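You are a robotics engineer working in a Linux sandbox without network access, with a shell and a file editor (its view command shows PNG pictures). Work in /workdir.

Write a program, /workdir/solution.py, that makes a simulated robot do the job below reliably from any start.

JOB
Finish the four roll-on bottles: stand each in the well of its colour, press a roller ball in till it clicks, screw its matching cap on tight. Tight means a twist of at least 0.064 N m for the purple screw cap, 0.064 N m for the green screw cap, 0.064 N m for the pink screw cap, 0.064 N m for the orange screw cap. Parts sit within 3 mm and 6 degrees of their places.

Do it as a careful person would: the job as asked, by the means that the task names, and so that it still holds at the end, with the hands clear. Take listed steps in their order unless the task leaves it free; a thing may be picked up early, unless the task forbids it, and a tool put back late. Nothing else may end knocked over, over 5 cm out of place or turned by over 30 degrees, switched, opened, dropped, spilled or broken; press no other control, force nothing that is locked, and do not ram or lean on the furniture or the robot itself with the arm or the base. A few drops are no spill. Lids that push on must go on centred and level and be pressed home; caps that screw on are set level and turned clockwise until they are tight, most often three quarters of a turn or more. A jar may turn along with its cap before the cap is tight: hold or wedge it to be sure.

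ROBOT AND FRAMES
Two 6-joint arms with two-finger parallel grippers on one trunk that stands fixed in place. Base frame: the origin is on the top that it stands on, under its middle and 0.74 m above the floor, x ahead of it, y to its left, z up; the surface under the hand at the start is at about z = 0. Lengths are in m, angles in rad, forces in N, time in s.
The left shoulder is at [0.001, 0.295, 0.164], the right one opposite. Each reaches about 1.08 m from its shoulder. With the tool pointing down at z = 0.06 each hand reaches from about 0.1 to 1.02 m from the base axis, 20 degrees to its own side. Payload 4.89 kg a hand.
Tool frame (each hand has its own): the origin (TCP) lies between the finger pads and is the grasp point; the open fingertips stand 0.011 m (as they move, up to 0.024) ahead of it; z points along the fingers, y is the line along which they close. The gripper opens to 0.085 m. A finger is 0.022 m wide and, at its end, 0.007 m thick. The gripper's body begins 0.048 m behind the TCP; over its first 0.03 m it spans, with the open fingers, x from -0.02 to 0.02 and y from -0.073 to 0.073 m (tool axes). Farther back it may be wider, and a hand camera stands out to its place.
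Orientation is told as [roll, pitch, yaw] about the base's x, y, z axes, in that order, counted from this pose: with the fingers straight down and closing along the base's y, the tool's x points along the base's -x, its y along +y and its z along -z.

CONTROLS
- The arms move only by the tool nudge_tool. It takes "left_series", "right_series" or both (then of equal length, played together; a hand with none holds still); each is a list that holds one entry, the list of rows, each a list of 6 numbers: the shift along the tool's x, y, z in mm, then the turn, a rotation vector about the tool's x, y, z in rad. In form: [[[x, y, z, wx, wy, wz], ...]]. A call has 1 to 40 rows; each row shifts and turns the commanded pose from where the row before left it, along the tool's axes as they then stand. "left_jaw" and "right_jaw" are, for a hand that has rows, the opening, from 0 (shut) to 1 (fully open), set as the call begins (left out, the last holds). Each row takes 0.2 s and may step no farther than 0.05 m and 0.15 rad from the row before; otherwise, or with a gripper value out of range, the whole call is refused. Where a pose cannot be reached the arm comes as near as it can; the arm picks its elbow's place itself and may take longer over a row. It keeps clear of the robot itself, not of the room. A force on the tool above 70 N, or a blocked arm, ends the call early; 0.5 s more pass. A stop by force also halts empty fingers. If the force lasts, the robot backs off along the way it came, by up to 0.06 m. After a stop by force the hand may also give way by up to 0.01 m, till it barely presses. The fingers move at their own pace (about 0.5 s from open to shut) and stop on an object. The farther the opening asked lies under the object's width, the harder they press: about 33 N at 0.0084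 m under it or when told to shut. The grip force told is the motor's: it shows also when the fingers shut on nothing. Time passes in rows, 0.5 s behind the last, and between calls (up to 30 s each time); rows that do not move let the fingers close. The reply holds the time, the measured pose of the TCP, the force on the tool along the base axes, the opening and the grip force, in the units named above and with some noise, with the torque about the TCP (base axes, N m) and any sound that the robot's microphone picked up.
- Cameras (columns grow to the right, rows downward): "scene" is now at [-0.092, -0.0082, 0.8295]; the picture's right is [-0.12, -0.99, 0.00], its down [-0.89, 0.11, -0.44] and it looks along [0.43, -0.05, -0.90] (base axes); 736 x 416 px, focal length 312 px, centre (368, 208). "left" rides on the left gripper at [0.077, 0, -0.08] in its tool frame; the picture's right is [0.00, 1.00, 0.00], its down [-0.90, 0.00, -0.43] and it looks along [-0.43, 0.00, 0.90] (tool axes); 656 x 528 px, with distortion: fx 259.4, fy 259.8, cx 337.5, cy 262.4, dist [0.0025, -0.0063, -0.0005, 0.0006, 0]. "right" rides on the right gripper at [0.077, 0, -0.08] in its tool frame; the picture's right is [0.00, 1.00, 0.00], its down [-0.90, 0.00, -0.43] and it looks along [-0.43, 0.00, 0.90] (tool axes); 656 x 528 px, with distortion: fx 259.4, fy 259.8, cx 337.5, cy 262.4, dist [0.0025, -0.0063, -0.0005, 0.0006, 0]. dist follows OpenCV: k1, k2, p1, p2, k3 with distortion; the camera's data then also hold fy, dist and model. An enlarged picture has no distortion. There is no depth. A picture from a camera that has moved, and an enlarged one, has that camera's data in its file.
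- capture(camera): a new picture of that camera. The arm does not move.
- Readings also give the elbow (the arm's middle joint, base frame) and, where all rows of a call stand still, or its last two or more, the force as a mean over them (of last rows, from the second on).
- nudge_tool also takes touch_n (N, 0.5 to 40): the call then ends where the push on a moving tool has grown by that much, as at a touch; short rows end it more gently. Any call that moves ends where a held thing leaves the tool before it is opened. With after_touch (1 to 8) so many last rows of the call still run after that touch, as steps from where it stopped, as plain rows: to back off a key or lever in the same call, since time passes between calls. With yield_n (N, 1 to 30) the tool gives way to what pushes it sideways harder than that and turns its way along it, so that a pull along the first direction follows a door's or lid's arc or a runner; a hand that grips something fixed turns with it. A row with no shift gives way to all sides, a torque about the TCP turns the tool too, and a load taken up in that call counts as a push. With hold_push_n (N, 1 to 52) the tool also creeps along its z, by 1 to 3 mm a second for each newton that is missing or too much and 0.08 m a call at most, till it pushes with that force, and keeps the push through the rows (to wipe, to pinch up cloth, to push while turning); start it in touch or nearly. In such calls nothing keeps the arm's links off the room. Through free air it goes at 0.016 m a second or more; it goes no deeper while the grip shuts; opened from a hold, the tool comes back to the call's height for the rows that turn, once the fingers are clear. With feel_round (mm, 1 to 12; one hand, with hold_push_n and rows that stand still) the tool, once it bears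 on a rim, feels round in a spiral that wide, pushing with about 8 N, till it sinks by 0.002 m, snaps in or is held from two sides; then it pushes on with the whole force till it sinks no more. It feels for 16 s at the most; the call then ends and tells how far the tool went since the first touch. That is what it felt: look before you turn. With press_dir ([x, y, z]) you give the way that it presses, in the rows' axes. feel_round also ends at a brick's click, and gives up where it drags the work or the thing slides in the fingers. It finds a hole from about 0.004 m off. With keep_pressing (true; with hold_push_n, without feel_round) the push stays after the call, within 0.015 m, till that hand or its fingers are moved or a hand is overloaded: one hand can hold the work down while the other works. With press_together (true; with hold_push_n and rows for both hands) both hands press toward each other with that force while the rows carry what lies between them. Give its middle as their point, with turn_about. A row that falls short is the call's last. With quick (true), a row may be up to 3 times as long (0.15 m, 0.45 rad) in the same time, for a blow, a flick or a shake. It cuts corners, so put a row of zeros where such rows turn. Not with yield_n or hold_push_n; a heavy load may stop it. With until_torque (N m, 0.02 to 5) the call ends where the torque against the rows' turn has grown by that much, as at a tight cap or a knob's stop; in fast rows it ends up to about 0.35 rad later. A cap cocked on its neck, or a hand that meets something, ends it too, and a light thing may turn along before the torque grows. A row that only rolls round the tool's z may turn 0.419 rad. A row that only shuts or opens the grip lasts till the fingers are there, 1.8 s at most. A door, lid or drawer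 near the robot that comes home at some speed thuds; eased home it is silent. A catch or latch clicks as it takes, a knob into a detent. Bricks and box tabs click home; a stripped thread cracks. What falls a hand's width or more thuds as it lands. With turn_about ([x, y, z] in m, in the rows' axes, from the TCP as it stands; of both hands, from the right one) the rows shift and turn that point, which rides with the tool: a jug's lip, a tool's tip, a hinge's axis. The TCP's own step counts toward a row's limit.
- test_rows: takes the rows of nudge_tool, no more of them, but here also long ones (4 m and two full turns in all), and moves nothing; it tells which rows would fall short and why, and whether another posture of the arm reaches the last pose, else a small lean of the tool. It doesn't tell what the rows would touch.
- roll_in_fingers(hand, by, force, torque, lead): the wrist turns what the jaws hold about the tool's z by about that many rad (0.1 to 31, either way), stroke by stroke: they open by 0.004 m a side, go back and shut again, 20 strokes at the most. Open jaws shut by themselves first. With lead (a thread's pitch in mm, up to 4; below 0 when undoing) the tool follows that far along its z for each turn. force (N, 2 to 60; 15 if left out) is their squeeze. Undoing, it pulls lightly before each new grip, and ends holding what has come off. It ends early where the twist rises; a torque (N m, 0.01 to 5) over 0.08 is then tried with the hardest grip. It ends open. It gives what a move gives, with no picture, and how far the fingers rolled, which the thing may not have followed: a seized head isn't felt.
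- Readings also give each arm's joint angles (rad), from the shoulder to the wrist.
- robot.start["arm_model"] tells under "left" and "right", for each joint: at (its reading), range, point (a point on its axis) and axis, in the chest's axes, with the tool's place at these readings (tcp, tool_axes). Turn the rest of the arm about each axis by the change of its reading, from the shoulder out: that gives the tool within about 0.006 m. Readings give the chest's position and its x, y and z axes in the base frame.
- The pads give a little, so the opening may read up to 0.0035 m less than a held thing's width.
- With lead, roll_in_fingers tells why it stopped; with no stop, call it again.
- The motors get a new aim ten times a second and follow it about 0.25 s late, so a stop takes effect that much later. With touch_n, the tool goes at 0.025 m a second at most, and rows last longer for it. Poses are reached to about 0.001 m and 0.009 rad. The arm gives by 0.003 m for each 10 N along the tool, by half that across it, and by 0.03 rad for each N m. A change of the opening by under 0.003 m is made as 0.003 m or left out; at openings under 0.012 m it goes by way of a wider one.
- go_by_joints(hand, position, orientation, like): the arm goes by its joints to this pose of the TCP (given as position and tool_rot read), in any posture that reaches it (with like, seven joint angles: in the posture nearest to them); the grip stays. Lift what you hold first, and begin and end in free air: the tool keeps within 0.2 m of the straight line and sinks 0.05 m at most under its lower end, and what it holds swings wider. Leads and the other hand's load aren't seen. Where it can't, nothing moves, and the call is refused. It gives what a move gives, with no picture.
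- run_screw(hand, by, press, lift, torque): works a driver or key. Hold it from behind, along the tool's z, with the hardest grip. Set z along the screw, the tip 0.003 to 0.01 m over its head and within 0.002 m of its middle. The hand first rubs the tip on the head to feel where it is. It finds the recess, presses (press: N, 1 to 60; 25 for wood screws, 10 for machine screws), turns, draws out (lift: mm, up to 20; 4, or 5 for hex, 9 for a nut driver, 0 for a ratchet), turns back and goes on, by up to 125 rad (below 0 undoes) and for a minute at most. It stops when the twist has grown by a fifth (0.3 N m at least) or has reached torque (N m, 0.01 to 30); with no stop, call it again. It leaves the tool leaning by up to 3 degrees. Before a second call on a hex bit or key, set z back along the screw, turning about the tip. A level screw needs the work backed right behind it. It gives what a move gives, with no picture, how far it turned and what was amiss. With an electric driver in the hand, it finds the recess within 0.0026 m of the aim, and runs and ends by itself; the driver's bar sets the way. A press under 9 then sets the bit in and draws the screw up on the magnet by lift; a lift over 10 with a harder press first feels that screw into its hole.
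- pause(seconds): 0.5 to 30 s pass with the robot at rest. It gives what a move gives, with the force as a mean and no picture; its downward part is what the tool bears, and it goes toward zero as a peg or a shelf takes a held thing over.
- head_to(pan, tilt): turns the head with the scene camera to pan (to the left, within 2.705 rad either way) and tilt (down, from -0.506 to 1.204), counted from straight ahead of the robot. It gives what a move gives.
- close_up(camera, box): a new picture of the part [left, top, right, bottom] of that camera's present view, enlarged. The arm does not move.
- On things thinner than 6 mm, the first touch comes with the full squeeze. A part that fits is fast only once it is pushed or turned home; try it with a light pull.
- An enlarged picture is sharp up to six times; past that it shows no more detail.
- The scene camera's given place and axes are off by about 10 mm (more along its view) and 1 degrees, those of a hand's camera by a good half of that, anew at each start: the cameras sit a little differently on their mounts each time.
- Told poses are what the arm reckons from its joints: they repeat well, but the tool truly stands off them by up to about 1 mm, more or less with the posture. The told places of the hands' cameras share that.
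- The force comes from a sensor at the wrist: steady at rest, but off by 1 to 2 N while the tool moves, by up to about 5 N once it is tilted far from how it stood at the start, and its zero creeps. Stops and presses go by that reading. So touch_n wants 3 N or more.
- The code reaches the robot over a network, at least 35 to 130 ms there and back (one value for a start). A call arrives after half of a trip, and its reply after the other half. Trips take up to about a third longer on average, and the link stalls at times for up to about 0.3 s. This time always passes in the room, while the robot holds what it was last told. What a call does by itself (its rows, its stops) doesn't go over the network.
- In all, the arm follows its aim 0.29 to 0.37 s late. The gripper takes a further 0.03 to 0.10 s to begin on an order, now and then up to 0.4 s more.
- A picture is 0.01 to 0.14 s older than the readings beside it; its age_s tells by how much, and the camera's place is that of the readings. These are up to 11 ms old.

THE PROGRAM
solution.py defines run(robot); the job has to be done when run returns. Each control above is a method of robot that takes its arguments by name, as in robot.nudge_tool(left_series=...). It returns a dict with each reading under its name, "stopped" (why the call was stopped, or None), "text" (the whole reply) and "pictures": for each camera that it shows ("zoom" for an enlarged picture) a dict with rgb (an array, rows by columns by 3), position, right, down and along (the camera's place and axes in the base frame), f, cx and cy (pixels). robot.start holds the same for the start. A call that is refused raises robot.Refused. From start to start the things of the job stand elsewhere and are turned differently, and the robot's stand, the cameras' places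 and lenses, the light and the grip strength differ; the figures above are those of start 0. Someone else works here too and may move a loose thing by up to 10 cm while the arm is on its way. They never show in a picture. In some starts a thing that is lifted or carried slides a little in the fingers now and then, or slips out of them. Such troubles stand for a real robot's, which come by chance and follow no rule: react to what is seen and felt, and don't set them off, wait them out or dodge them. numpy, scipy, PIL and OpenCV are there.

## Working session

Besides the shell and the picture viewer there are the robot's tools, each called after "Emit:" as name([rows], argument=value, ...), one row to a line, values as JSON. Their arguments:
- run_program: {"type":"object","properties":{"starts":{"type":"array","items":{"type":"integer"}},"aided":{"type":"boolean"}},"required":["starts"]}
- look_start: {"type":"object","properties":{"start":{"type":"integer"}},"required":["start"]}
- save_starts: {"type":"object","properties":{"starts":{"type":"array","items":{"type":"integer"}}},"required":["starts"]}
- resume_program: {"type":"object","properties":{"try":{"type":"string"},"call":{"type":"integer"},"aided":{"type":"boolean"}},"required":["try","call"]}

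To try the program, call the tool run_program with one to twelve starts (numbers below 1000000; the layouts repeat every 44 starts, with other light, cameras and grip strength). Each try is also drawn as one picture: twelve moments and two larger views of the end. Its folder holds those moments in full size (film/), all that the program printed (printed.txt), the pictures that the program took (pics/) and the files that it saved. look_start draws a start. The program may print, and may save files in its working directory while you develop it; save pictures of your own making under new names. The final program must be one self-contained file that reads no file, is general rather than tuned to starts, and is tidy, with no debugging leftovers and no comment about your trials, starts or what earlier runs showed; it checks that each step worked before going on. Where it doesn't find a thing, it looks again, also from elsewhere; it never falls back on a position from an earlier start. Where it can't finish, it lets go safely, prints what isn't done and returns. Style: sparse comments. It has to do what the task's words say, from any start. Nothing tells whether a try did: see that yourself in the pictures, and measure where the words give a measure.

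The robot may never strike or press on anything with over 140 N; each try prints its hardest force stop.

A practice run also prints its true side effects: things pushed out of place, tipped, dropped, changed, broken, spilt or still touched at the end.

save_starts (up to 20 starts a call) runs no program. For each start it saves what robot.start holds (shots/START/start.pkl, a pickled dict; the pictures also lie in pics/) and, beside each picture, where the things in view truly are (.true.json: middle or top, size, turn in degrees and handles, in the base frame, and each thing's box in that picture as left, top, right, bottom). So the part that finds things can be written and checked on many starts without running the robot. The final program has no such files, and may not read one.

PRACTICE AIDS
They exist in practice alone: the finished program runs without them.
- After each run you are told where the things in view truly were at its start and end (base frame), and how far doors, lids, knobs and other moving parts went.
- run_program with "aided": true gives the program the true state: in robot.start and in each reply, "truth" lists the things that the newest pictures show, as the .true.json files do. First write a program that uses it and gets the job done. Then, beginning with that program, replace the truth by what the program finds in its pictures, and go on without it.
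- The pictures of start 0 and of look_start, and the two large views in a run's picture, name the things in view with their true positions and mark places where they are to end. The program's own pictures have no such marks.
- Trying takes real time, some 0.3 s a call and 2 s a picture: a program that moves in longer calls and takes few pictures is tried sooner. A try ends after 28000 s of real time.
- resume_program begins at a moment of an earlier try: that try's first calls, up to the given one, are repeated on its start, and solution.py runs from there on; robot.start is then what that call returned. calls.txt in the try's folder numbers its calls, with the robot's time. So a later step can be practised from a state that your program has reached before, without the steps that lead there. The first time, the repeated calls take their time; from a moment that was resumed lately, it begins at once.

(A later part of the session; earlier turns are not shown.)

```bash
cd /workdir; cat src/f_job.py
```

```text
# ---------------------------------------------------------------- the job

SEATED = {"bottle": 0.0595, "ball": 0.098, "cap": 0.098}       # height of each part's middle once it is fitted
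HOVER = {"bottle": 0.062, "ball": 0.05, "cap": 0.064}
REGRIP = {"bottle": 0.022, "ball": 0.0265, "cap": 0.023}       # the tool's height over that to take it in its seat
TOUCH = {"bottle": 9, "ball": 6, "cap": 4}
HIGHEST_TOUCH = {"bottle": 0.016, "ball": 0.008, "cap": 0.03}  # any higher, and it has met a rim
CAP_TRAVEL = 0.006
THREAD_LEAD = 0.00045                                          # m per rad
TIGHT_TWIST = 0.14                                             # well over the 0.064 N m that is asked


def clockwise(start, tool):
    return (start.yaw - tool.yaw + 0.1) % (2 * np.pi) - 0.1


@dataclass
class Plan:
    grasp: Grasp
    purpose: str
    cost: float


class Job(Eyes):
    def __init__(self, robot):
        super().__init__(robot)
        self.grip_width = 0.0
        self.failed_grasps = []

    def run(self):
        self.find_block()
        for hand in SIDE:
            self.measure_block(hand)
        self.measure_leaflet()
        for index, socket in enumerate(SOCKETS):
            self.things["ball", index] = Thing("ball", index, self.site @ flat_pose(*socket, 0))
        self.search(list(product(("bottle", "cap"), range(4))))
        for _, kind in product(range(2), SEATED):
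            for key in sorted(product([kind], range(4)), key=self.urgency):
                self.bring_home(key)

    def is_due(self, key):
        before = list(SEATED)[:list(SEATED).index(key[0])]
        return key not in self.fitted and all((kind, key[1]) in self.fitted for kind in before)

    def urgency(self, key):
        """Standing things go first: they are the likeliest to be in the way."""
        return key not in self.things or self.things[key].attitude != "upright", key

    def bring_home(self, key):
        setbacks = 0
        for _ in range(14):
            if not self.is_due(key):
                return
            try:
                if self.advance(self.locate(key)):
                    self.fitted.add(key)
            except Trouble as trouble:
                print(f"{Thing(*key, None).name}: {trouble}")
                carriers = [hand for hand in SIDE if self.load[hand]]
                self.empty_hands()
                setbacks += 1
                if isinstance(trouble, Misfit) and setbacks % 2 == 0:
                    with suppress(Trouble):
                        self.measure_block(carriers[0])
                        if key[0] != "bottle":
                            self.confirm_bottle(carriers[0], key[1])
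                if isinstance(trouble, Missing) or setbacks > 6:
                    return

    def advance(self, thing):
        """Fits a standing thing, or else stands it up or moves it to a better place. True once it is fitted."""
        plan, thing = self.reach_for(thing)
        hand = plan.grasp.hand
        self.pick(plan.grasp, thing)
        if plan.purpose != "seat":
            self.put_down(hand, plan.purpose)
            return False
        {"bottle": self.stand_bottle, "ball": self.press_ball, "cap": self.screw_cap}[thing.kind](hand)
        return True

    def withdraw(self):
        self.empty_hands()
        for hand in SIDE if self.site else ():
            rise = 0.2 - self.commanded[hand].p[2]
            with suppress(Trouble):
                route = rise > 0 and self.route(hand, self.commanded[hand].moved(rise * UP))
                if route:
                    self.travel(hand, route)

    # ------------------------------------------------------------ choosing a grasp

    def seat_pose(self, hand, kind, index):
        if kind == "bottle":
            return self.block[hand] @ flat_pose(WELL_X[index], 0, SEATED[kind], 0)
        bottle = self.things["bottle", index].pose
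        return flat_pose(*bottle.p[:2], SEATED[kind], bottle.yaw)

    def obstacles_at_seat(self, hand, thing):
        below = [(kind, thing.index) for kind in SEATED if (kind, thing.index) in self.fitted]
        return self.obstacles(hand, below + [thing.key])

    def seat_tools(self, hand, load, start):
        """Tool poses that hold the load in its seat, with their costs, the best first."""
        count = 4 if load.kind == "bottle" else 12
        seat = self.seat_pose(hand, load.kind, load.index)
        tools = [seat @ Pose(np.zeros(3), R) @ load.pose.inverse() for R in turn("z", np.arange(count) * 2 * np.pi / count)]
        gaps, q = stroke_clearance(hand, tools, GRIP_WIDTH[load.kind] + 0.012, self.obstacles_at_seat(hand, load))
        costs = awkwardness(q) + 0.3 * np.abs(q - joints_at(hand, [start])).max(-1) + 250 * np.maximum(0.008 - gaps, 0)
        return sorted([(cost, tool) for cost, tool, gap in zip(costs, tools, gaps) if gap > 0.0015], key=lambda pair: pair[0])

    @contextmanager
    def trying(self, grasp):
        try:
            yield
        except Trouble:
            self.failed_grasps.append(grasp)
            raise

    def failures(self, grasp):
        gaps = [apart(grasp.tool, other.tool) for other in self.failed_grasps if other.hand == grasp.hand]
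        return sum(distance < 0.012 and angle < 0.1 for distance, angle in gaps)

    def choose(self, thing):
        """The best way to take a thing, whichever hand it needs."""
        for purpose in ("seat" if thing.attitude == "upright" else "tip", "shift"):
            plans = []
            for hand in SIDE:
                obstacles = self.obstacles(hand, [thing.key])
                grasps = [grasp for grasp in find_grasps(hand, thing, purpose, obstacles) if self.failures(grasp) < 2]
                for grasp in grasps:
                    distance, angle = apart(self.commanded[hand], grasp.tool.backed(APPROACH))
                    is_here = distance < 0.012 and angle < 0.2
                    grasp.cost += 1.5 * distance + 0.15 * angle - 1.5 * is_here + 3 * self.failures(grasp)
                for grasp in sorted(grasps, key=lambda grasp: grasp.cost)[:6]:
                    if purpose == "seat":
                        ends = self.seat_tools(hand, replace(thing, pose=grasp.tool.inverse() @ thing.pose), grasp.tool)
                    else:
                        ends = find_rests(grasp, thing, purpose, self.site, obstacles)
                    if ends:
                        plans.append(Plan(grasp, purpose, grasp.cost + 0.3 * ends[0][0]))
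                        break
            if plans:
                return min(plans, key=lambda plan: plan.cost)
        raise Missing("neither hand can get at it")

    def reach_for(self, thing):
        """Brings a hand in front of the thing, and goes by what it sees from there."""
        looked_from = None
        for _ in range(14):
            plan = self.choose(thing)
            hand, hover = plan.grasp.hand, plan.grasp.tool.backed(APPROACH)
            distance, angle = apart(self.commanded[hand], hover)
            if looked_from == hand and distance < 0.012 and angle < 0.2:
                if self.is_in_reach(hand, [hover, plan.grasp.tool, plan.grasp.tool.moved(LIFT * UP)]):
                    self.glide(hand, hover, plan.grasp.opening)
                    return plan, thing
                self.failed_grasps += [plan.grasp] * 2
                continue
            try:
                self.go(hand, hover, plan.grasp.opening, then=[plan.grasp.tool])
            except NoWay:
                self.failed_grasps += [plan.grasp] * 2
                continue
            with self.trying(plan.grasp):
                self.scan(hand, thing.pose.p, 0.13)
                thing, looked_from = self.check(hand, self.things[thing.key]), hand
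            if not thing.ends_known:
                thing, looked_from = self.locate(thing.key), None
        raise Trouble("no way to it was found")

    # ------------------------------------------------------------ taking and leaving

    def feel(self, hand, poses, force):
        """Follows the poses slowly; True if the hand met something first."""
        stopped = self.follow(hand, poses, touch_n=force)
        self.check_grip(hand)
        return bool(stopped)

    def descend(self, hand, goal, force):
        near = goal.moved(0.022 * UP)
        return self.feel(hand, straight(self.commanded[hand], near, 0.005) + straight(near, goal, 0.002), force)

    def back_away(self, hand, opening):
        self.set_jaws(hand, opening)
        self.glide(hand, self.commanded[hand].backed(APPROACH), step=0.015)

    def check_grip(self, hand):
        if self.load[hand] and not self.is_holding(hand):
            raise Trouble("it slipped in the fingers")

    def is_holding(self, hand, excess=0.0028):
        return -0.0038 < self.width(hand) - self.grip_width < excess

    def close_on(self, hand, tool, opening, excess=0.0028):
        """Moves in to the tool pose and grips, or else backs away."""
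        touched = self.feel(hand, straight(self.commanded[hand], tool, 0.005), 7)
        arrived = apart(self.measured(hand), tool)[0] < 0.004
        if arrived:
            if touched:
                self.follow(hand, [self.commanded[hand].moved(MM * UP)])
            self.set_jaws(hand, 0.0)
        if not arrived or not self.is_holding(hand, excess):
            self.set_jaws(hand, opening)
            self.glide(hand, tool.backed(APPROACH), step=0.015)
            raise Trouble("the fingers did not close round it")
        self.opening[hand] = self.width(hand)

    def pick(self, grasp, thing):
        hand, self.grip_width = grasp.hand, grasp.width
        with self.trying(grasp):
            self.close_on(hand, grasp.tool, grasp.opening)
        held = Pose(self.measured(hand).to_local(thing.pose.p) * [1, 0, 1], self.commanded[hand].R.T @ thing.pose.R)
        self.load[hand] = replace(self.things.pop(thing.key), pose=held)
        self.glide(hand, self.commanded[hand].moved(LIFT * UP), step=0.015)
        self.check_grip(hand)

    def unload(self, hand):
        """Notes the load as a thing that rests where it is now."""
        load, self.load[hand] = self.load[hand], None
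        thing = self.things[load.key] = replace(load, pose=self.measured(hand) @ load.pose)
        self.last_place[load.key] = thing.pose.p
        return thing

    def let_go(self, hand):
        if self.unload(hand).attitude == "lying":
            self.set_jaws(hand, self.grip_width + 0.003, rows=8)       # the fingers keep it from rolling off
        self.back_away(hand, self.grip_width + 0.013)

    def put_down(self, hand, purpose):
        load, tool = self.load[hand], self.commanded[hand]
        grasp = Grasp(hand, tool, self.grip_width, self.grip_width, 0)
        rests = find_rests(grasp, replace(load, pose=tool @ load.pose), purpose, self.site, self.obstacles(hand))

        def next_cost(thing):
            following = "seat" if thing.attitude == "upright" else "tip"
            return min([grasp.cost for other in SIDE
                        for grasp in find_grasps(other, thing, following, self.obstacles(other))[:1]], default=20)

        for _, rest, _ in sorted(rests[:24:3], key=lambda rest: rest[0] + next_cost(rest[2])):
            try:
                self.go(hand, rest.moved(0.05 * UP), then=[rest])
            except NoWay:
                continue
            self.descend(hand, rest.moved(-0.008 * UP), 4)
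            return self.let_go(hand)
        raise Trouble("there is no room to set it down")

    def empty_hands(self):
        """Sets down what a hand still holds, or notes where it was lost."""
        for hand, load in self.load.items():
            for attempt in range(3):
                if self.load[hand] and self.width(hand) > 0.004:
                    self.grip_width = self.width(hand)
                    with suppress(Trouble):
                        if attempt < 2:
                            self.put_down(hand, "shift")
                        else:
                            self.feel(hand, straight(self.commanded[hand], self.commanded[hand].moved(-0.3 * UP), 0.004), 4)
                            self.let_go(hand)
            if self.load[hand]:
                del self.things[self.unload(hand).key]
                self.set_jaws(hand, 0.05)

    # ------------------------------------------------------------ fitting

    def see_bottle(self, hand, index):
        """Measures a bottle in its well, where it has about a millimetre of play; False if it is not seen there."""
        well = self.seat_pose(hand, "bottle", index)
        bottle, share = refine(self.look(hand, around(well.p + 0.01 * UP, 0.025)), Thing("bottle", index, well),
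                               BLOCK_TOP - SEATED["bottle"] + 0.004)
        distance, angle = apart(bottle.pose, well)
        if share < 0.55 or distance > 0.003 or angle > 0.12:
            return False
        self.things[bottle.key] = replace(bottle, pose=well.moved((bottle.pose.p - well.p) * MM / max(distance, MM)))
        return True

    def confirm_bottle(self, hand, index):
        facing = self.site.yaw + np.pi / 2
        for yaw in (facing, facing + 0.6 * SIDE[hand], facing - 0.6 * SIDE[hand]):
            if self.see_bottle(hand, index):
                return
            self.take_view(hand, self.seat_pose(hand, "bottle", index).p, [yaw], (0.2, 0.25), (0.55,))
        if not self.see_bottle(hand, index):
            self.fitted.discard(("bottle", index))
            del self.things["bottle", index]
            raise Trouble("the bottle does not stand in its well")

    def line_up(self, hand, suits):
        load = self.load[hand]
        for tool in [tool for _, tool in self.seat_tools(hand, load, self.commanded[hand]) if suits(tool)][:4]:
            with suppress(NoWay):
                self.go(hand, tool.moved(HOVER[load.kind] * UP), then=[tool])
                self.check_grip(hand)
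                return
        raise Trouble("there is no way to its well")

    def seated_tool(self, hand, load):
        """Where the tool, turned as it is, holds the load in its seat."""
        R = self.commanded[hand].R
        return Pose(self.seat_pose(hand, load.kind, load.index).p - R @ load.pose.p, R)

    def set_in(self, hand, suits=lambda tool: True):
        """Carries the load to its seat and lowers it till it bears."""
        load = self.load[hand]
        try:
            self.line_up(hand, suits)
            if load.kind != "bottle":
                self.see_bottle(hand, load.index)
            tool = self.seated_tool(hand, load)
            touched = self.descend(hand, tool.moved(-0.007 * UP), TOUCH[load.kind])
        except Trouble:
            if self.is_holding(hand) or np.linalg.norm((self.measured(hand).p - self.seated_tool(hand, load).p)[:2]) > 0.008:
                raise
            return self.retake(hand)
        if not touched or self.measured(hand).p[2] - tool.p[2] > HIGHEST_TOUCH[load.kind]:
            self.glide(hand, tool.moved(HOVER[load.kind] * UP), step=0.015)
            raise Misfit("it did not go into its seat")

    def retake(self, hand):
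        """A load that slipped out right above its seat may well have landed in it."""
        lost = self.things.pop(self.unload(hand).key)
        seat = self.seat_pose(hand, lost.kind, lost.index)
        tool = Pose(seat.p + REGRIP[lost.kind] * UP, self.commanded[hand].R)
        self.set_jaws(hand, self.grip_width + 0.017)
        self.close_on(hand, tool, self.grip_width + 0.017, excess=0.012)
        self.load[hand] = replace(lost, pose=tool.inverse() @ seat)
        self.check_grip(hand)

    def stand_bottle(self, hand):
        index = self.load[hand].index
        self.set_in(hand)
        self.let_go(hand)
        self.confirm_bottle(hand, index)

    def press_ball(self, hand):
        self.heard = ""
        self.set_in(hand)
        resting = self.commanded[hand]
        for depth in np.arange(9, 28, 3.5) * MM:            # the arm gives way, so depth turns into force
            if "snap" in self.heard or self.reading[hand + "_force"][2] > 47:
                break
            pressed = resting.moved(-depth * UP)
            self.follow(hand, straight(self.commanded[hand], pressed, 0.002) + [pressed] * 2)
        self.glide(hand, resting, step=0.004)
        if "snap" not in self.heard:
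            self.glide(hand, resting.moved(HOVER["ball"] * UP), step=0.015)
            raise Misfit("it did not click")
        self.let_go(hand)

    def longest_stroke(self, hand, cap, centre):
        """The pose at which the hand's longest free clockwise turn about the cap begins, and its length."""
        poses = [Pose(centre, tool_rotation(-k * np.pi / 32)) for k in range(128)]
        runs = [0]
        for gap in clearance(hand, joints_at(hand, poses), hand_spheres(0.036), self.obstacles_at_seat(hand, cap))[::-1]:
            runs.append(runs[-1] + 1 if gap > 0.004 else 0)
        return poses[np.argmax(runs[:0:-1])], (max(runs) - 1) * np.pi / 32

    def roll(self, hand, angle, step, lead=0.0, rest=0, **options):
        count = max(1, int(np.ceil(abs(angle) / step)))
        poses = [self.commanded[hand] @ Pose(lead * share * UP, turn("z", share))
                 for share in np.arange(1, count + 1) / count * angle]
        return self.follow(hand, poses + poses[-1:] * rest, **options)

    def regrip(self, hand, start, angle):
        """Takes the cap anew, with the wrist that many rad clockwise from the pose start."""
        self.set_jaws(hand, 0.036)
        now = clockwise(start, self.commanded[hand])
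        self.glide(hand, start @ flat_pose(0, 0, 0, now))
        self.roll(hand, angle - now, 0.4)
        self.set_jaws(hand, 0.0)
        if not self.is_holding(hand):
            self.back_away(hand, 0.036)
            raise Trouble("it is not on the bottle's neck")

    def nip_up(self, hand):
        for _ in range(7):
            self.roll(hand, 0.07, 0.1, rest=3)
            if self.reading[hand + "_ft_torque"][2] > TIGHT_TWIST:
                return True
        return False

    def run_down(self, hand, start, length):
        """Turns the cap stroke by stroke; True if it has gone down its thread and is tight."""
        sunk = 0.0
        for _ in range(int(np.ceil(24 / length))):
            self.regrip(hand, start.moved(-min(sunk, 0.003) * UP), 0.0)
            height = self.measured(hand).p[2]
            is_tight = self.roll(hand, length, 0.25, THREAD_LEAD, until_torque=0.12) and self.nip_up(hand)
            sunk += height - self.measured(hand).p[2]
            if is_tight:
                return sunk > CAP_TRAVEL / 2
        return False

    def screw_cap(self, hand):
        index = self.load[hand].index
        start, length = self.longest_stroke(hand, self.load[hand], self.seat_pose(hand, "cap", index).p + REGRIP["cap"] * UP)
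        length -= 0.5
        self.park(OTHER[hand], [start @ flat_pose(0, 0, 0, angle) for angle in np.linspace(0, length, 6)])
        self.set_in(hand, lambda tool: 0 < clockwise(start, tool) < length)
        seat = self.seat_pose(hand, "cap", index)
        self.unload(hand).pose = seat
        start = Pose(seat.p + REGRIP["cap"] * UP, start.R)
        for attempt in range(3):
            for _ in range(int(np.ceil(15 / length)) if attempt else 0):
                self.regrip(hand, start, length)
                self.roll(hand, -length, 0.25, THREAD_LEAD / 2)
            if self.run_down(hand, start, length):
                return self.back_away(hand, 0.036)
        self.back_away(hand, 0.036)
        raise Missing("it does not run down its thread")


def run(robot):
    job = Job(robot)
    try:
        job.run()
    except Trouble as trouble:
        print(trouble)
    job.withdraw()
    steps = {"bottle": "stand in its well", "ball": "have its roller ball clicked in", "cap": "have its cap on tight"}
    for index, kind in product(range(4), steps):
        if (kind, index) not in job.fitted:
            print(f"Not done: the {COLOURS[index]} bottle does not {steps[kind]}.")
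```

```bash
cd /workdir; cat src/a_head.py src/e_look.py; cat dev/wrap.py
```

```text
"""Finish four roll-on bottles: stand each in its well, click a roller ball in, screw its cap on."""
from contextlib import contextmanager, suppress
from dataclasses import dataclass, replace
from functools import cached_property
from itertools import product

import cv2
import numpy as np
from scipy.optimize import least_squares
from scipy.spatial.transform import Rotation

MM = 0.001
UP = np.array([0.0, 0.0, 1.0])
SIDE = {"left": 1, "right": -1}
OTHER = {"left": "right", "right": "left"}
COLOURS = ("purple", "green", "pink", "orange")

# The workplace in the block's frame: x along the wells, y toward the leaflet, z up from the table.
BOARD_TOP, RACK_TOP, BLOCK_TOP, WELL_FLOOR = 0.012, 0.028, 0.048, 0.024
WELL_X = (np.arange(4) - 1.5) * 0.056
LABEL_Y = -0.028
LEAFLET_SLOPE = np.radians(63)
SOCKETS = np.array([[0.1675 + 0.045 * k, 0.09, 0.031] for k in range(4)])
HALF = {"bottle": np.array([12.5, 12.5, 35.5]) * MM, "cap": np.array([12, 12, 15.5]) * MM,
        "ball": np.array([8, 8, 12]) * MM}
GRIP_WIDTH = {"bottle": 0.025, "cap": 0.024, "ball": 0.014}


class Trouble(Exception):
    """A step did not work out; the caller may look again and retry."""


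class NoWay(Trouble):
    """No clear path leads to a pose."""


class Misfit(Trouble):
    """A part did not go into its seat."""


class Missing(Trouble):
    """Trying again at once would not help."""


def unit(v):
    return v / np.linalg.norm(v, axis=-1, keepdims=True)


def wrap(angle):
    return (angle + np.pi) % (2 * np.pi) - np.pi


def turn(axis, angle):
    return Rotation.from_rotvec(np.multiply.outer(angle, np.eye(3)["xyz".index(axis)])).as_matrix()


def tool_rotation(yaw, tilt=0.0):
    return turn("z", yaw) @ turn("y", tilt) @ np.diag([-1.0, 1.0, -1.0])


@dataclass
class Pose:
    p: np.ndarray
    R: np.ndarray

    def __matmul__(self, other):
        return Pose(self.p + self.R @ other.p, self.R @ other.R)

    def inverse(self):
        return Pose(-self.R.T @ self.p, self.R.T)

    def to_world(self, points):
        return np.asarray(points) @ self.R.T + self.p

    def to_local(self, points):
        return (np.asarray(points) - self.p) @ self.R

    def moved(self, shift):
        return Pose(self.p + shift, self.R)

    def backed(self, distance):
        return self.moved(-distance * self.R[:, 2])

    @property
    def yaw(self):
        return np.arctan2(self.R[1, 0], self.R[0, 0])


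def flat_pose(x, y, z, yaw):
    return Pose(np.array([x, y, z], float), turn("z", yaw))


def lying_pose(x, y, z, heading):
    return Pose(np.array([x, y, z], float), turn("z", heading) @ turn("y", np.pi / 2))


def apart(a, b):
    return np.linalg.norm(a.p - b.p), Rotation.from_matrix(a.R.T @ b.R).magnitude()


@dataclass
class Thing:
    """The pose is at its middle, with z toward the bottle's neck, the cap's top or the ball."""
    kind: str
    index: int
    pose: Pose
    ends_known: bool = True

    @property
    def key(self):
        return self.kind, self.index

    @property
    def name(self):
        return "roller ball" if self.kind == "ball" else f"{COLOURS[self.index]} {self.kind}"

    @property
    def shade(self):
        return "white" if self.kind == "ball" else COLOURS[self.index]

    @property
    def tint(self):
        if self.kind == "ball" and self.attitude == "lying":
            return "dull white"
        return self.name if self.kind == "cap" else self.shade

    @property
    def attitude(self):
        up = self.pose.R[2, 2]
        return "upright" if up > 0.7 else "inverted" if up < -0.7 else "lying"


# ---------------------------------------------------------------- looking

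def around(point, radius):
    return point + cuboid((-1, 1), (-1, 1), (-1, 1)) / MM * radius


def as_picture(shot):
    R = Rotation.from_matrix(np.c_[shot["right"], shot["down"], shot["along"]]).as_matrix()
    return Picture(shot["rgb"], Pose(np.array(shot["position"], float), R), shot["f"], np.array([shot["cx"], shot["cy"]]) - 0.5)


class Eyes(Arms):
    """Finds the block, the leaflet and the loose things, and keeps their places up to date."""

    def __init__(self, robot):
        super().__init__(robot)
        self.lens = {camera: as_picture(shot) for camera, shot in robot.start["pictures"].items()}
        self.mount = {hand: self.measured(hand).inverse() @ self.lens[hand].pose for hand in SIDE}
        self.offset = {camera: small_motion(np.zeros(6)) for camera in self.lens}
        self.block = {}
        self.fitted = set()
        self.last_place = {}

    def look(self, camera, points=None):
        """An undistorted picture that just holds the points, or the camera's whole view."""
        view = self.lens[camera]
        if camera in SIDE:
            view = replace(view, pose=self.measured(camera) @ self.mount[camera] @ self.offset[camera])
        size = np.array(view.rgb.shape[1::-1])
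        low, high = (0 * size, size) if points is None else np.clip(np.percentile(view.project(points), [0, 100], 0), 0, size)
        half = size / 2 * max(((high - low) / size).max(), 1 / 6)
        middle = np.clip((low + high) / 2, half, size - half)
        reply = self.robot.close_up(camera=camera, box=[int(round(v)) for v in (*(middle - half), *(middle + half))])
        picture = as_picture(reply["pictures"]["zoom"])
        return replace(picture, pose=picture.pose @ self.offset[camera])

    def take_view(self, hand, target, yaws, distances, aheads=(0.2,), aside=0.0, margin=0.015):
        """Brings a hand's camera to where it sees the target clear of the fingers; False if there is no such place."""
        views = []
        for distance, tilt, yaw, ahead in product(distances, (0, 0.3, -0.3, 0.6), yaws, aheads):
            R = tool_rotation(yaw, tilt)
            ray = unit(np.array([-np.tan(ahead), np.tan(aside), 1]))
            views.append(Pose(target - R @ (distance * ray + self.mount[hand].p), R))
        spheres = self.spheres(hand)
        gaps = clearance(hand, joints_at(hand, views), spheres, self.obstacles(hand))
        for view in [view for view, gap in zip(views, gaps) if gap > margin and lowest_point(view, spheres) > 0.095][:3]:
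            try:
                self.go(hand, view)
                return True
            except NoWay:
                continue
        return False

    def find_block(self):
        region = cuboid((100, 450), (-270, 290), [48])
        for attempt in range(4):
            for camera, points in (("scene", region), ("scene", None), ("left", None), ("right", None)):
                picture = self.look(camera, points)
                labels = find_labels(picture)
                if labels:
                    self.site = block_from_labels(picture, labels)
                    return
            for hand in SIDE:
                self.glide(hand, self.commanded[hand].moved([-0.02, 0.03 * SIDE[hand], 0.05]))
        raise Trouble("the block with the wells was not found")

    def measure_block(self, hand):
        """Views of the block from four sides give its place for this arm and the true seat of its camera."""
        facing, side = self.site.yaw + np.pi / 2, SIDE[hand]
        middle = self.site.to_world([0, LABEL_Y, BLOCK_TOP])
        for distance in (0.25, 0.29, 0.33):
            pictures = []
            for yaw, aside in ((0, 0.45), (-1.1, 0.3), (0, -0.4), (1.0, -0.3)):
                yaws = facing + side * yaw * np.array([1, 0.7, 0.4])
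                if self.take_view(hand, middle, yaws, (distance, distance + 0.05), (0.15, 0.0), -side * aside, 0.035):
                    pictures.append(self.look(hand, self.site.to_world(cuboid((-140, 140), (-65, 10), [48]))))
            pictures = [picture for picture in pictures if find_labels(picture)]
            if len(pictures) >= 3:
                block, offset, share = calibrate(pictures, self.site)
                if share > 0.7:
                    self.block[hand] = self.site = block
                    self.offset[hand] = self.offset[hand] @ offset
                    return
        raise Trouble(f"the {hand} camera could not measure the block")

    def measure_leaflet(self):
        facing = self.site.yaw + np.pi / 2
        for hand, distance in product(SIDE, (0.33, 0.4)):
            if self.take_view(hand, self.site.to_world([0, 0.19, 0]), [facing], [distance], (0.42, 0.52)):
                leaflet, contrast = find_leaflet(self.look(hand), self.block[hand])
                if contrast > 0.3:
                    self.leaflet = leaflet
                    return

    def is_explained(self, picture, pixel, shade):
        """Whether a pixel shows something that is already known to have that shade."""
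        hulls = [thing.pose.to_world(cuboid(*np.outer(HALF[thing.kind] / MM + 2, [-1, 1])))
                 for thing in self.things.values() if thing.shade == shade or shade == "white"]
        hulls += [self.site.to_world(label) for label, colour in zip(BLOCK_LABELS, COLOURS) if shade in (colour, "white")]
        if self.leaflet:
            sheet = self.leaflet @ Pose(np.zeros(3), turn("x", LEAFLET_SLOPE))
            hulls.append(sheet.to_world(cuboid((-213, 213), (-3, 300), [0])))
        return any(cv2.pointPolygonTest(cv2.convexHull(picture.project(hull).astype(np.float32)), tuple(pixel), True) > -1
                   for hull in hulls)

    def note(self, picture, thing):
        """Records a thing. Which end of a cap is open has to be seen, now or in an earlier picture."""
        known = self.things.get(thing.key)
        if thing.kind == "cap":
            oriented = orient_cap(picture, thing)
            same = known and known.ends_known and np.linalg.norm(known.pose.p - thing.pose.p) < 0.02
            agreement = known.pose.R[:, 2] @ thing.pose.R[:, 2] if same else 0
            if oriented is None and abs(agreement) > 0.85:
                oriented = thing if agreement > 0 else reversed_thing(thing)
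            thing = oriented or replace(thing, ends_known=False)
        self.things[thing.key] = thing
        self.last_place[thing.key] = thing.pose.p

    def identify(self, hand, place, index, kinds):
        """Takes a close look at a place; returns the thing that is recognised there, or None."""
        for _ in range(2):
            picture = self.look(hand, around(place, 0.022 if kinds == ["ball"] else 0.04))
            thing, score = recognise(picture, self.block[hand], index, picture.project(place), kinds)
            if not 0.5 < score < 0.8 or np.linalg.norm(thing.pose.p - place) < 0.012:
                break
            place = thing.pose.p
        if thing is None or thing.key in self.fitted:
            return None
        known = self.things.get(thing.key)
        is_expected = known and np.linalg.norm(known.pose.p - thing.pose.p) < 0.005 and (
            abs(known.pose.R[2, 2]) > 0.7) == (abs(thing.pose.R[2, 2]) > 0.7)
        if score < (0.62 if is_expected else 0.76 if known else 0.7):
            return None
        self.note(picture, thing)
        return self.things[thing.key]

    def scan(self, hand, spot, radius, ball=None):
        """Notes the bottles and caps round a spot that are new or have moved, and a lost ball."""
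        overview = self.look(hand)
        wanted = [(colour, index, ["bottle", "cap"]) for index, colour in enumerate(COLOURS) if ("cap", index) not in self.fitted]
        for shade, index, kinds in wanted + ([] if ball is None else [("white", ball, ["ball"])]):
            looks = 0
            for pixel, place, area in sorted(overview.blobs(shade, 0.03), key=lambda blob: abs(np.log(blob[2] / 5e-4))):
                x, y, _ = self.site.to_local(place)
                in_range = abs(x) < 0.64 and -0.38 < y < 0.42 and np.linalg.norm(place - spot) < radius
                if in_range and 7e-5 < area < 4e-3 and looks < 4 and not self.is_explained(overview, pixel, shade):
                    self.identify(hand, place, index, kinds)
                    looks += 1

    def search(self, keys):
        """Looks over the table, place by place, till these things are found."""
        spots = [(-0.25, 0), (0.22, 0), (0, -0.15), (0, 0.1)] + list(product((-0.45, -0.2, 0.2, 0.45), (-0.2, 0.2)))
        spots = [self.site.to_world([x, y, 0]) for x, y in spots]
        if keys[0] in self.last_place:
            last = self.last_place[keys[0]] * [1, 1, 0]
            spots = [last, last] + sorted(spots, key=lambda spot: np.linalg.norm(spot - last))
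        facing = self.site.yaw + np.pi / 2
        for count, spot in enumerate(spots * 2):
            missing = [key for key in keys if key not in self.things]
            if not missing:
                return
            yaws = facing + np.roll([0, 1.0, -1.0, 2.0, -2.0], 0 if keys[1:] and count < 4 else -count)
            for hand in sorted(SIDE, key=lambda hand: -SIDE[hand] * spot[1]):
                if self.take_view(hand, spot, yaws, (0.38, 0.32, 0.26)):
                    self.scan(hand, spot, 0.4, next((index for kind, index in missing if kind == "ball"), None))
                    break

    def locate(self, key):
        """The thing with that key, after looking for it and for its open end if need be."""
        self.search([key])
        thing = self.things.get(key)
        if thing is None:
            raise Missing("it was not found")
        heading = np.arctan2(thing.pose.R[1, 2], thing.pose.R[0, 2])
        for hand, swerve in product(sorted(SIDE, key=lambda hand: -SIDE[hand] * thing.pose.p[1]), (0, 0.6, -0.6)):
            if thing.ends_known:
                break
            yaws = sorted(heading + swerve + np.array([0, np.pi]), key=lambda yaw: -np.cos(yaw))
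            if self.take_view(hand, thing.pose.p, yaws, (0.24, 0.3), (0.55,)):
                thing = self.check(hand, thing)
        return thing

    def check(self, hand, thing):
        """The thing as the hand's camera sees it now; it is forgotten if it has left its place."""
        kinds = ["ball"] if thing.kind == "ball" else ["bottle", "cap"]
        seen = self.identify(hand, thing.pose.p, thing.index, kinds)
        if seen is None or seen.key != thing.key:
            del self.things[thing.key]
            self.scan(hand, thing.pose.p, 0.15, thing.index if thing.kind == "ball" else None)
            raise Trouble("it is no longer where it was")
        return seen

import pickle as _pk, time as _time, traceback as _tb
_out = open('log.txt', 'w'); _S = dict(truth=[], t=0, n=0, shot=None); _recs = open('recs.pkl', 'wb')
_IDX = {'lav':0,'pur':0,'min':1,'gre':1,'ros':2,'pin':2,'ora':3}
np.set_printoptions(suppress=True, precision=1, linewidth=200)
def _say(*a): print(f"{_S['t']:6.1f} #{_S['n']}", *a, file=_out, flush=True)
_print = print
def print(*a, **k):
    if 'file' not in k:
        _say('PRINT', *a); _S['prints'] = _S.get('prints', 0) + 1
        _print(f"{_S['t']:.0f}s #{_S['n']}", *a, **k)
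        if _S['prints'] >= _LIMIT: raise _Abort()
    else: _print(*a, **k)
class _Abort(BaseException): pass
_LIMIT = 8
class _Robot:
    def __init__(s, r): s._r = r; s.start = r.start; s.Refused = r.Refused
    def __getattr__(s, name):
        def call(**k):
            o = getattr(s._r, name)(**k); _S['n'] += 1; _S['t'] = o.get('t', _S['t'])
            if name == 'close_up': _S['truth'] = o.get('truth', [])
            if name == 'test_rows' and 'fall short' in o['text']: _say('  test_rows', o['text'][:150])
            if name not in ('close_up', 'test_rows'):
                h = 'left' if 'left_series' in k else 'right'
                extra = [l[:90] for l in o['text'].split('\n') if not l.startswith(('left', 'right', 'chest', 'head', 't:'))]
                opts = {a: b for a, b in k.items() if 'series' not in a}
                if extra or set(opts) - {'left_jaw', 'right_jaw'} or _S.get('loud'):
                    _say('   ', h[0], len(k.get(h + '_series', [[]])[0]), opts, np.array(o[h + '_position']) * 1000, 'F', o[h + '_force'], 'Tz', o[h + '_ft_torque'][2], 'w', o[h + '_width'], extra)
            return o
        return call
def _true(thing):
    c = [t for t in _S['truth'] if (thing.kind == 'ball' and 'ball' in t['name']) or (thing.kind != 'ball' and {'bottle': 'oil b', 'cap': 'screw'}[thing.kind] in t['name'] and _IDX[t['name'][:3]] == thing.index)]
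    if not c: return 'no truth'
    t = min(c, key=lambda t: np.linalg.norm(thing.pose.p - t['centre']))
    return f"err {(thing.pose.p - t['centre']) / MM} tilt {t['tilt']}"
def _rec(tag, picture, **k):
    _pk.dump(dict(tag=tag, n=_S['n'], png=cv2.imencode('.png', picture.rgb)[1].tobytes(), pose=(picture.pose.p, picture.pose.R), f=picture.f, centre=picture.centre, truth=_S['truth'], **k), _recs); _recs.flush()
def _t(thing): return None if thing is None else (thing.kind, thing.index, thing.pose.p, thing.pose.R)
def _patch(owner, name, after=None, before=None):
    old = owner[name] if isinstance(owner, dict) else getattr(owner, name)
    def new(*a, **k):
        if before: before(*a, **k)
        t = _time.process_time(); r = old(*a, **k); _S['dt'] = _time.process_time() - t
        if after: after(r, *a, **k)
        return r
    owner.__setitem__(name, new) if isinstance(owner, dict) else setattr(owner, name, new)
_G = globals()
def _a(r, picture, site, index, pixel, kinds):
    _say('  see', r[0] and (r[0].name, r[0].attitude), round(r[1], 2), _true(r[0]) if r[0] else ''); _rec('see', picture, site=(site.p, site.R), index=index, pixel=pixel, kinds=kinds, thing=_t(r[0]), score=r[1])
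_patch(_G, 'recognise', _a)
def _a(r, picture, thing, lowest=-1):
    if lowest > -1: _say('  seated', thing.name, (r[0].pose.p - thing.pose.p) / MM, np.degrees(apart(r[0].pose, thing.pose)[1]).round(1), round(r[1], 2), _true(r[0])); _rec('seated', picture, prior=_t(thing), thing=_t(r[0]), score=r[1])
_patch(_G, 'refine', _a)
def _a(r, pictures, site):
    _say('calibrate', len(pictures), r[0].p / MM, np.degrees(r[0].yaw).round(2), r[1].p / MM, np.degrees(Rotation.from_matrix(r[1].R).as_rotvec()), round(r[2], 2))
    for p in pictures: _rec('cal', p, site=(site.p, site.R))
_patch(_G, 'calibrate', _a)
def _a(r, picture, site):
    T = [t for t in _S['truth'] if 'leaflet' in t['name']]; e = ''
    if T: e = (flat_pose(*T[0]['centre'][:2], 0, np.radians(T[0]['yaw'])) @ flat_pose(0, -0.0965, 0, 0)).inverse() @ r[0]; e = (e.p / MM, np.degrees(e.yaw).round(1))
    _say('leaflet', round(r[1], 2), e); _rec('leaflet', picture, site=(site.p, site.R))
_patch(_G, 'find_leaflet', _a)
_patch(Eyes, 'look', lambda r, s, camera, points=None: _rec('wide', r, camera=camera, site=s.site and (s.site.p, s.site.R)) if points is None else None)
_patch(Eyes, 'take_view', lambda r, s, hand, target, *a, **k: _say('  view', hand, r, s.site.to_local(target) / MM))
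_patch(Job, 'choose', lambda r, s, thing: _say('  plan', thing.name, thing.attitude, r.purpose, r.grasp.hand, 'cost', round(r.cost, 1), 'down', r.grasp.tool.R[2, 2].round(2), 'cpu', round(_S['dt'], 1)))
_patch(Arms, 'route', lambda r, s, hand, goal, *a, **k: _say('  NO ROUTE', hand, goal.p / MM, round(_S['dt'], 1)) if r is None else None)
for _n in ('bring_home', 'put_down', 'stand_bottle', 'press_ball', 'screw_cap', 'search', 'empty_hands'):
    _patch(Job, _n, before=lambda s, *a, _n=_n, **k: _say(_n, *a) if (_n != 'search' or any(key not in s.things for key in a[0])) and (_n != 'bring_home' or s.is_due(a[0])) else None)
_patch(Job, 'set_in', lambda r, s, hand, *a: _say('  lowered to', round((s.measured(hand).p[2] - s.seated_tool(hand, s.load[hand]).p[2]) / MM, 1)))
def _b(s, hand, poses, opening=None, **k): _S['loud'] = len(poses) > 2 and poses[-1] is poses[-2] and opening is None
_patch(Arms, 'follow', before=_b)
_run = run
def run(robot):
    t = _time.time()
    try: _run(_Robot(robot))
    except _Abort: _print('aborted')
    except Exception: _say(_tb.format_exc()); _print(_tb.format_exc()[-900:])
    _say('END real', round(_time.time() - t)); _print('t', _S['t'], 'calls', _S['n'], 'real', round(_time.time() - t))
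```

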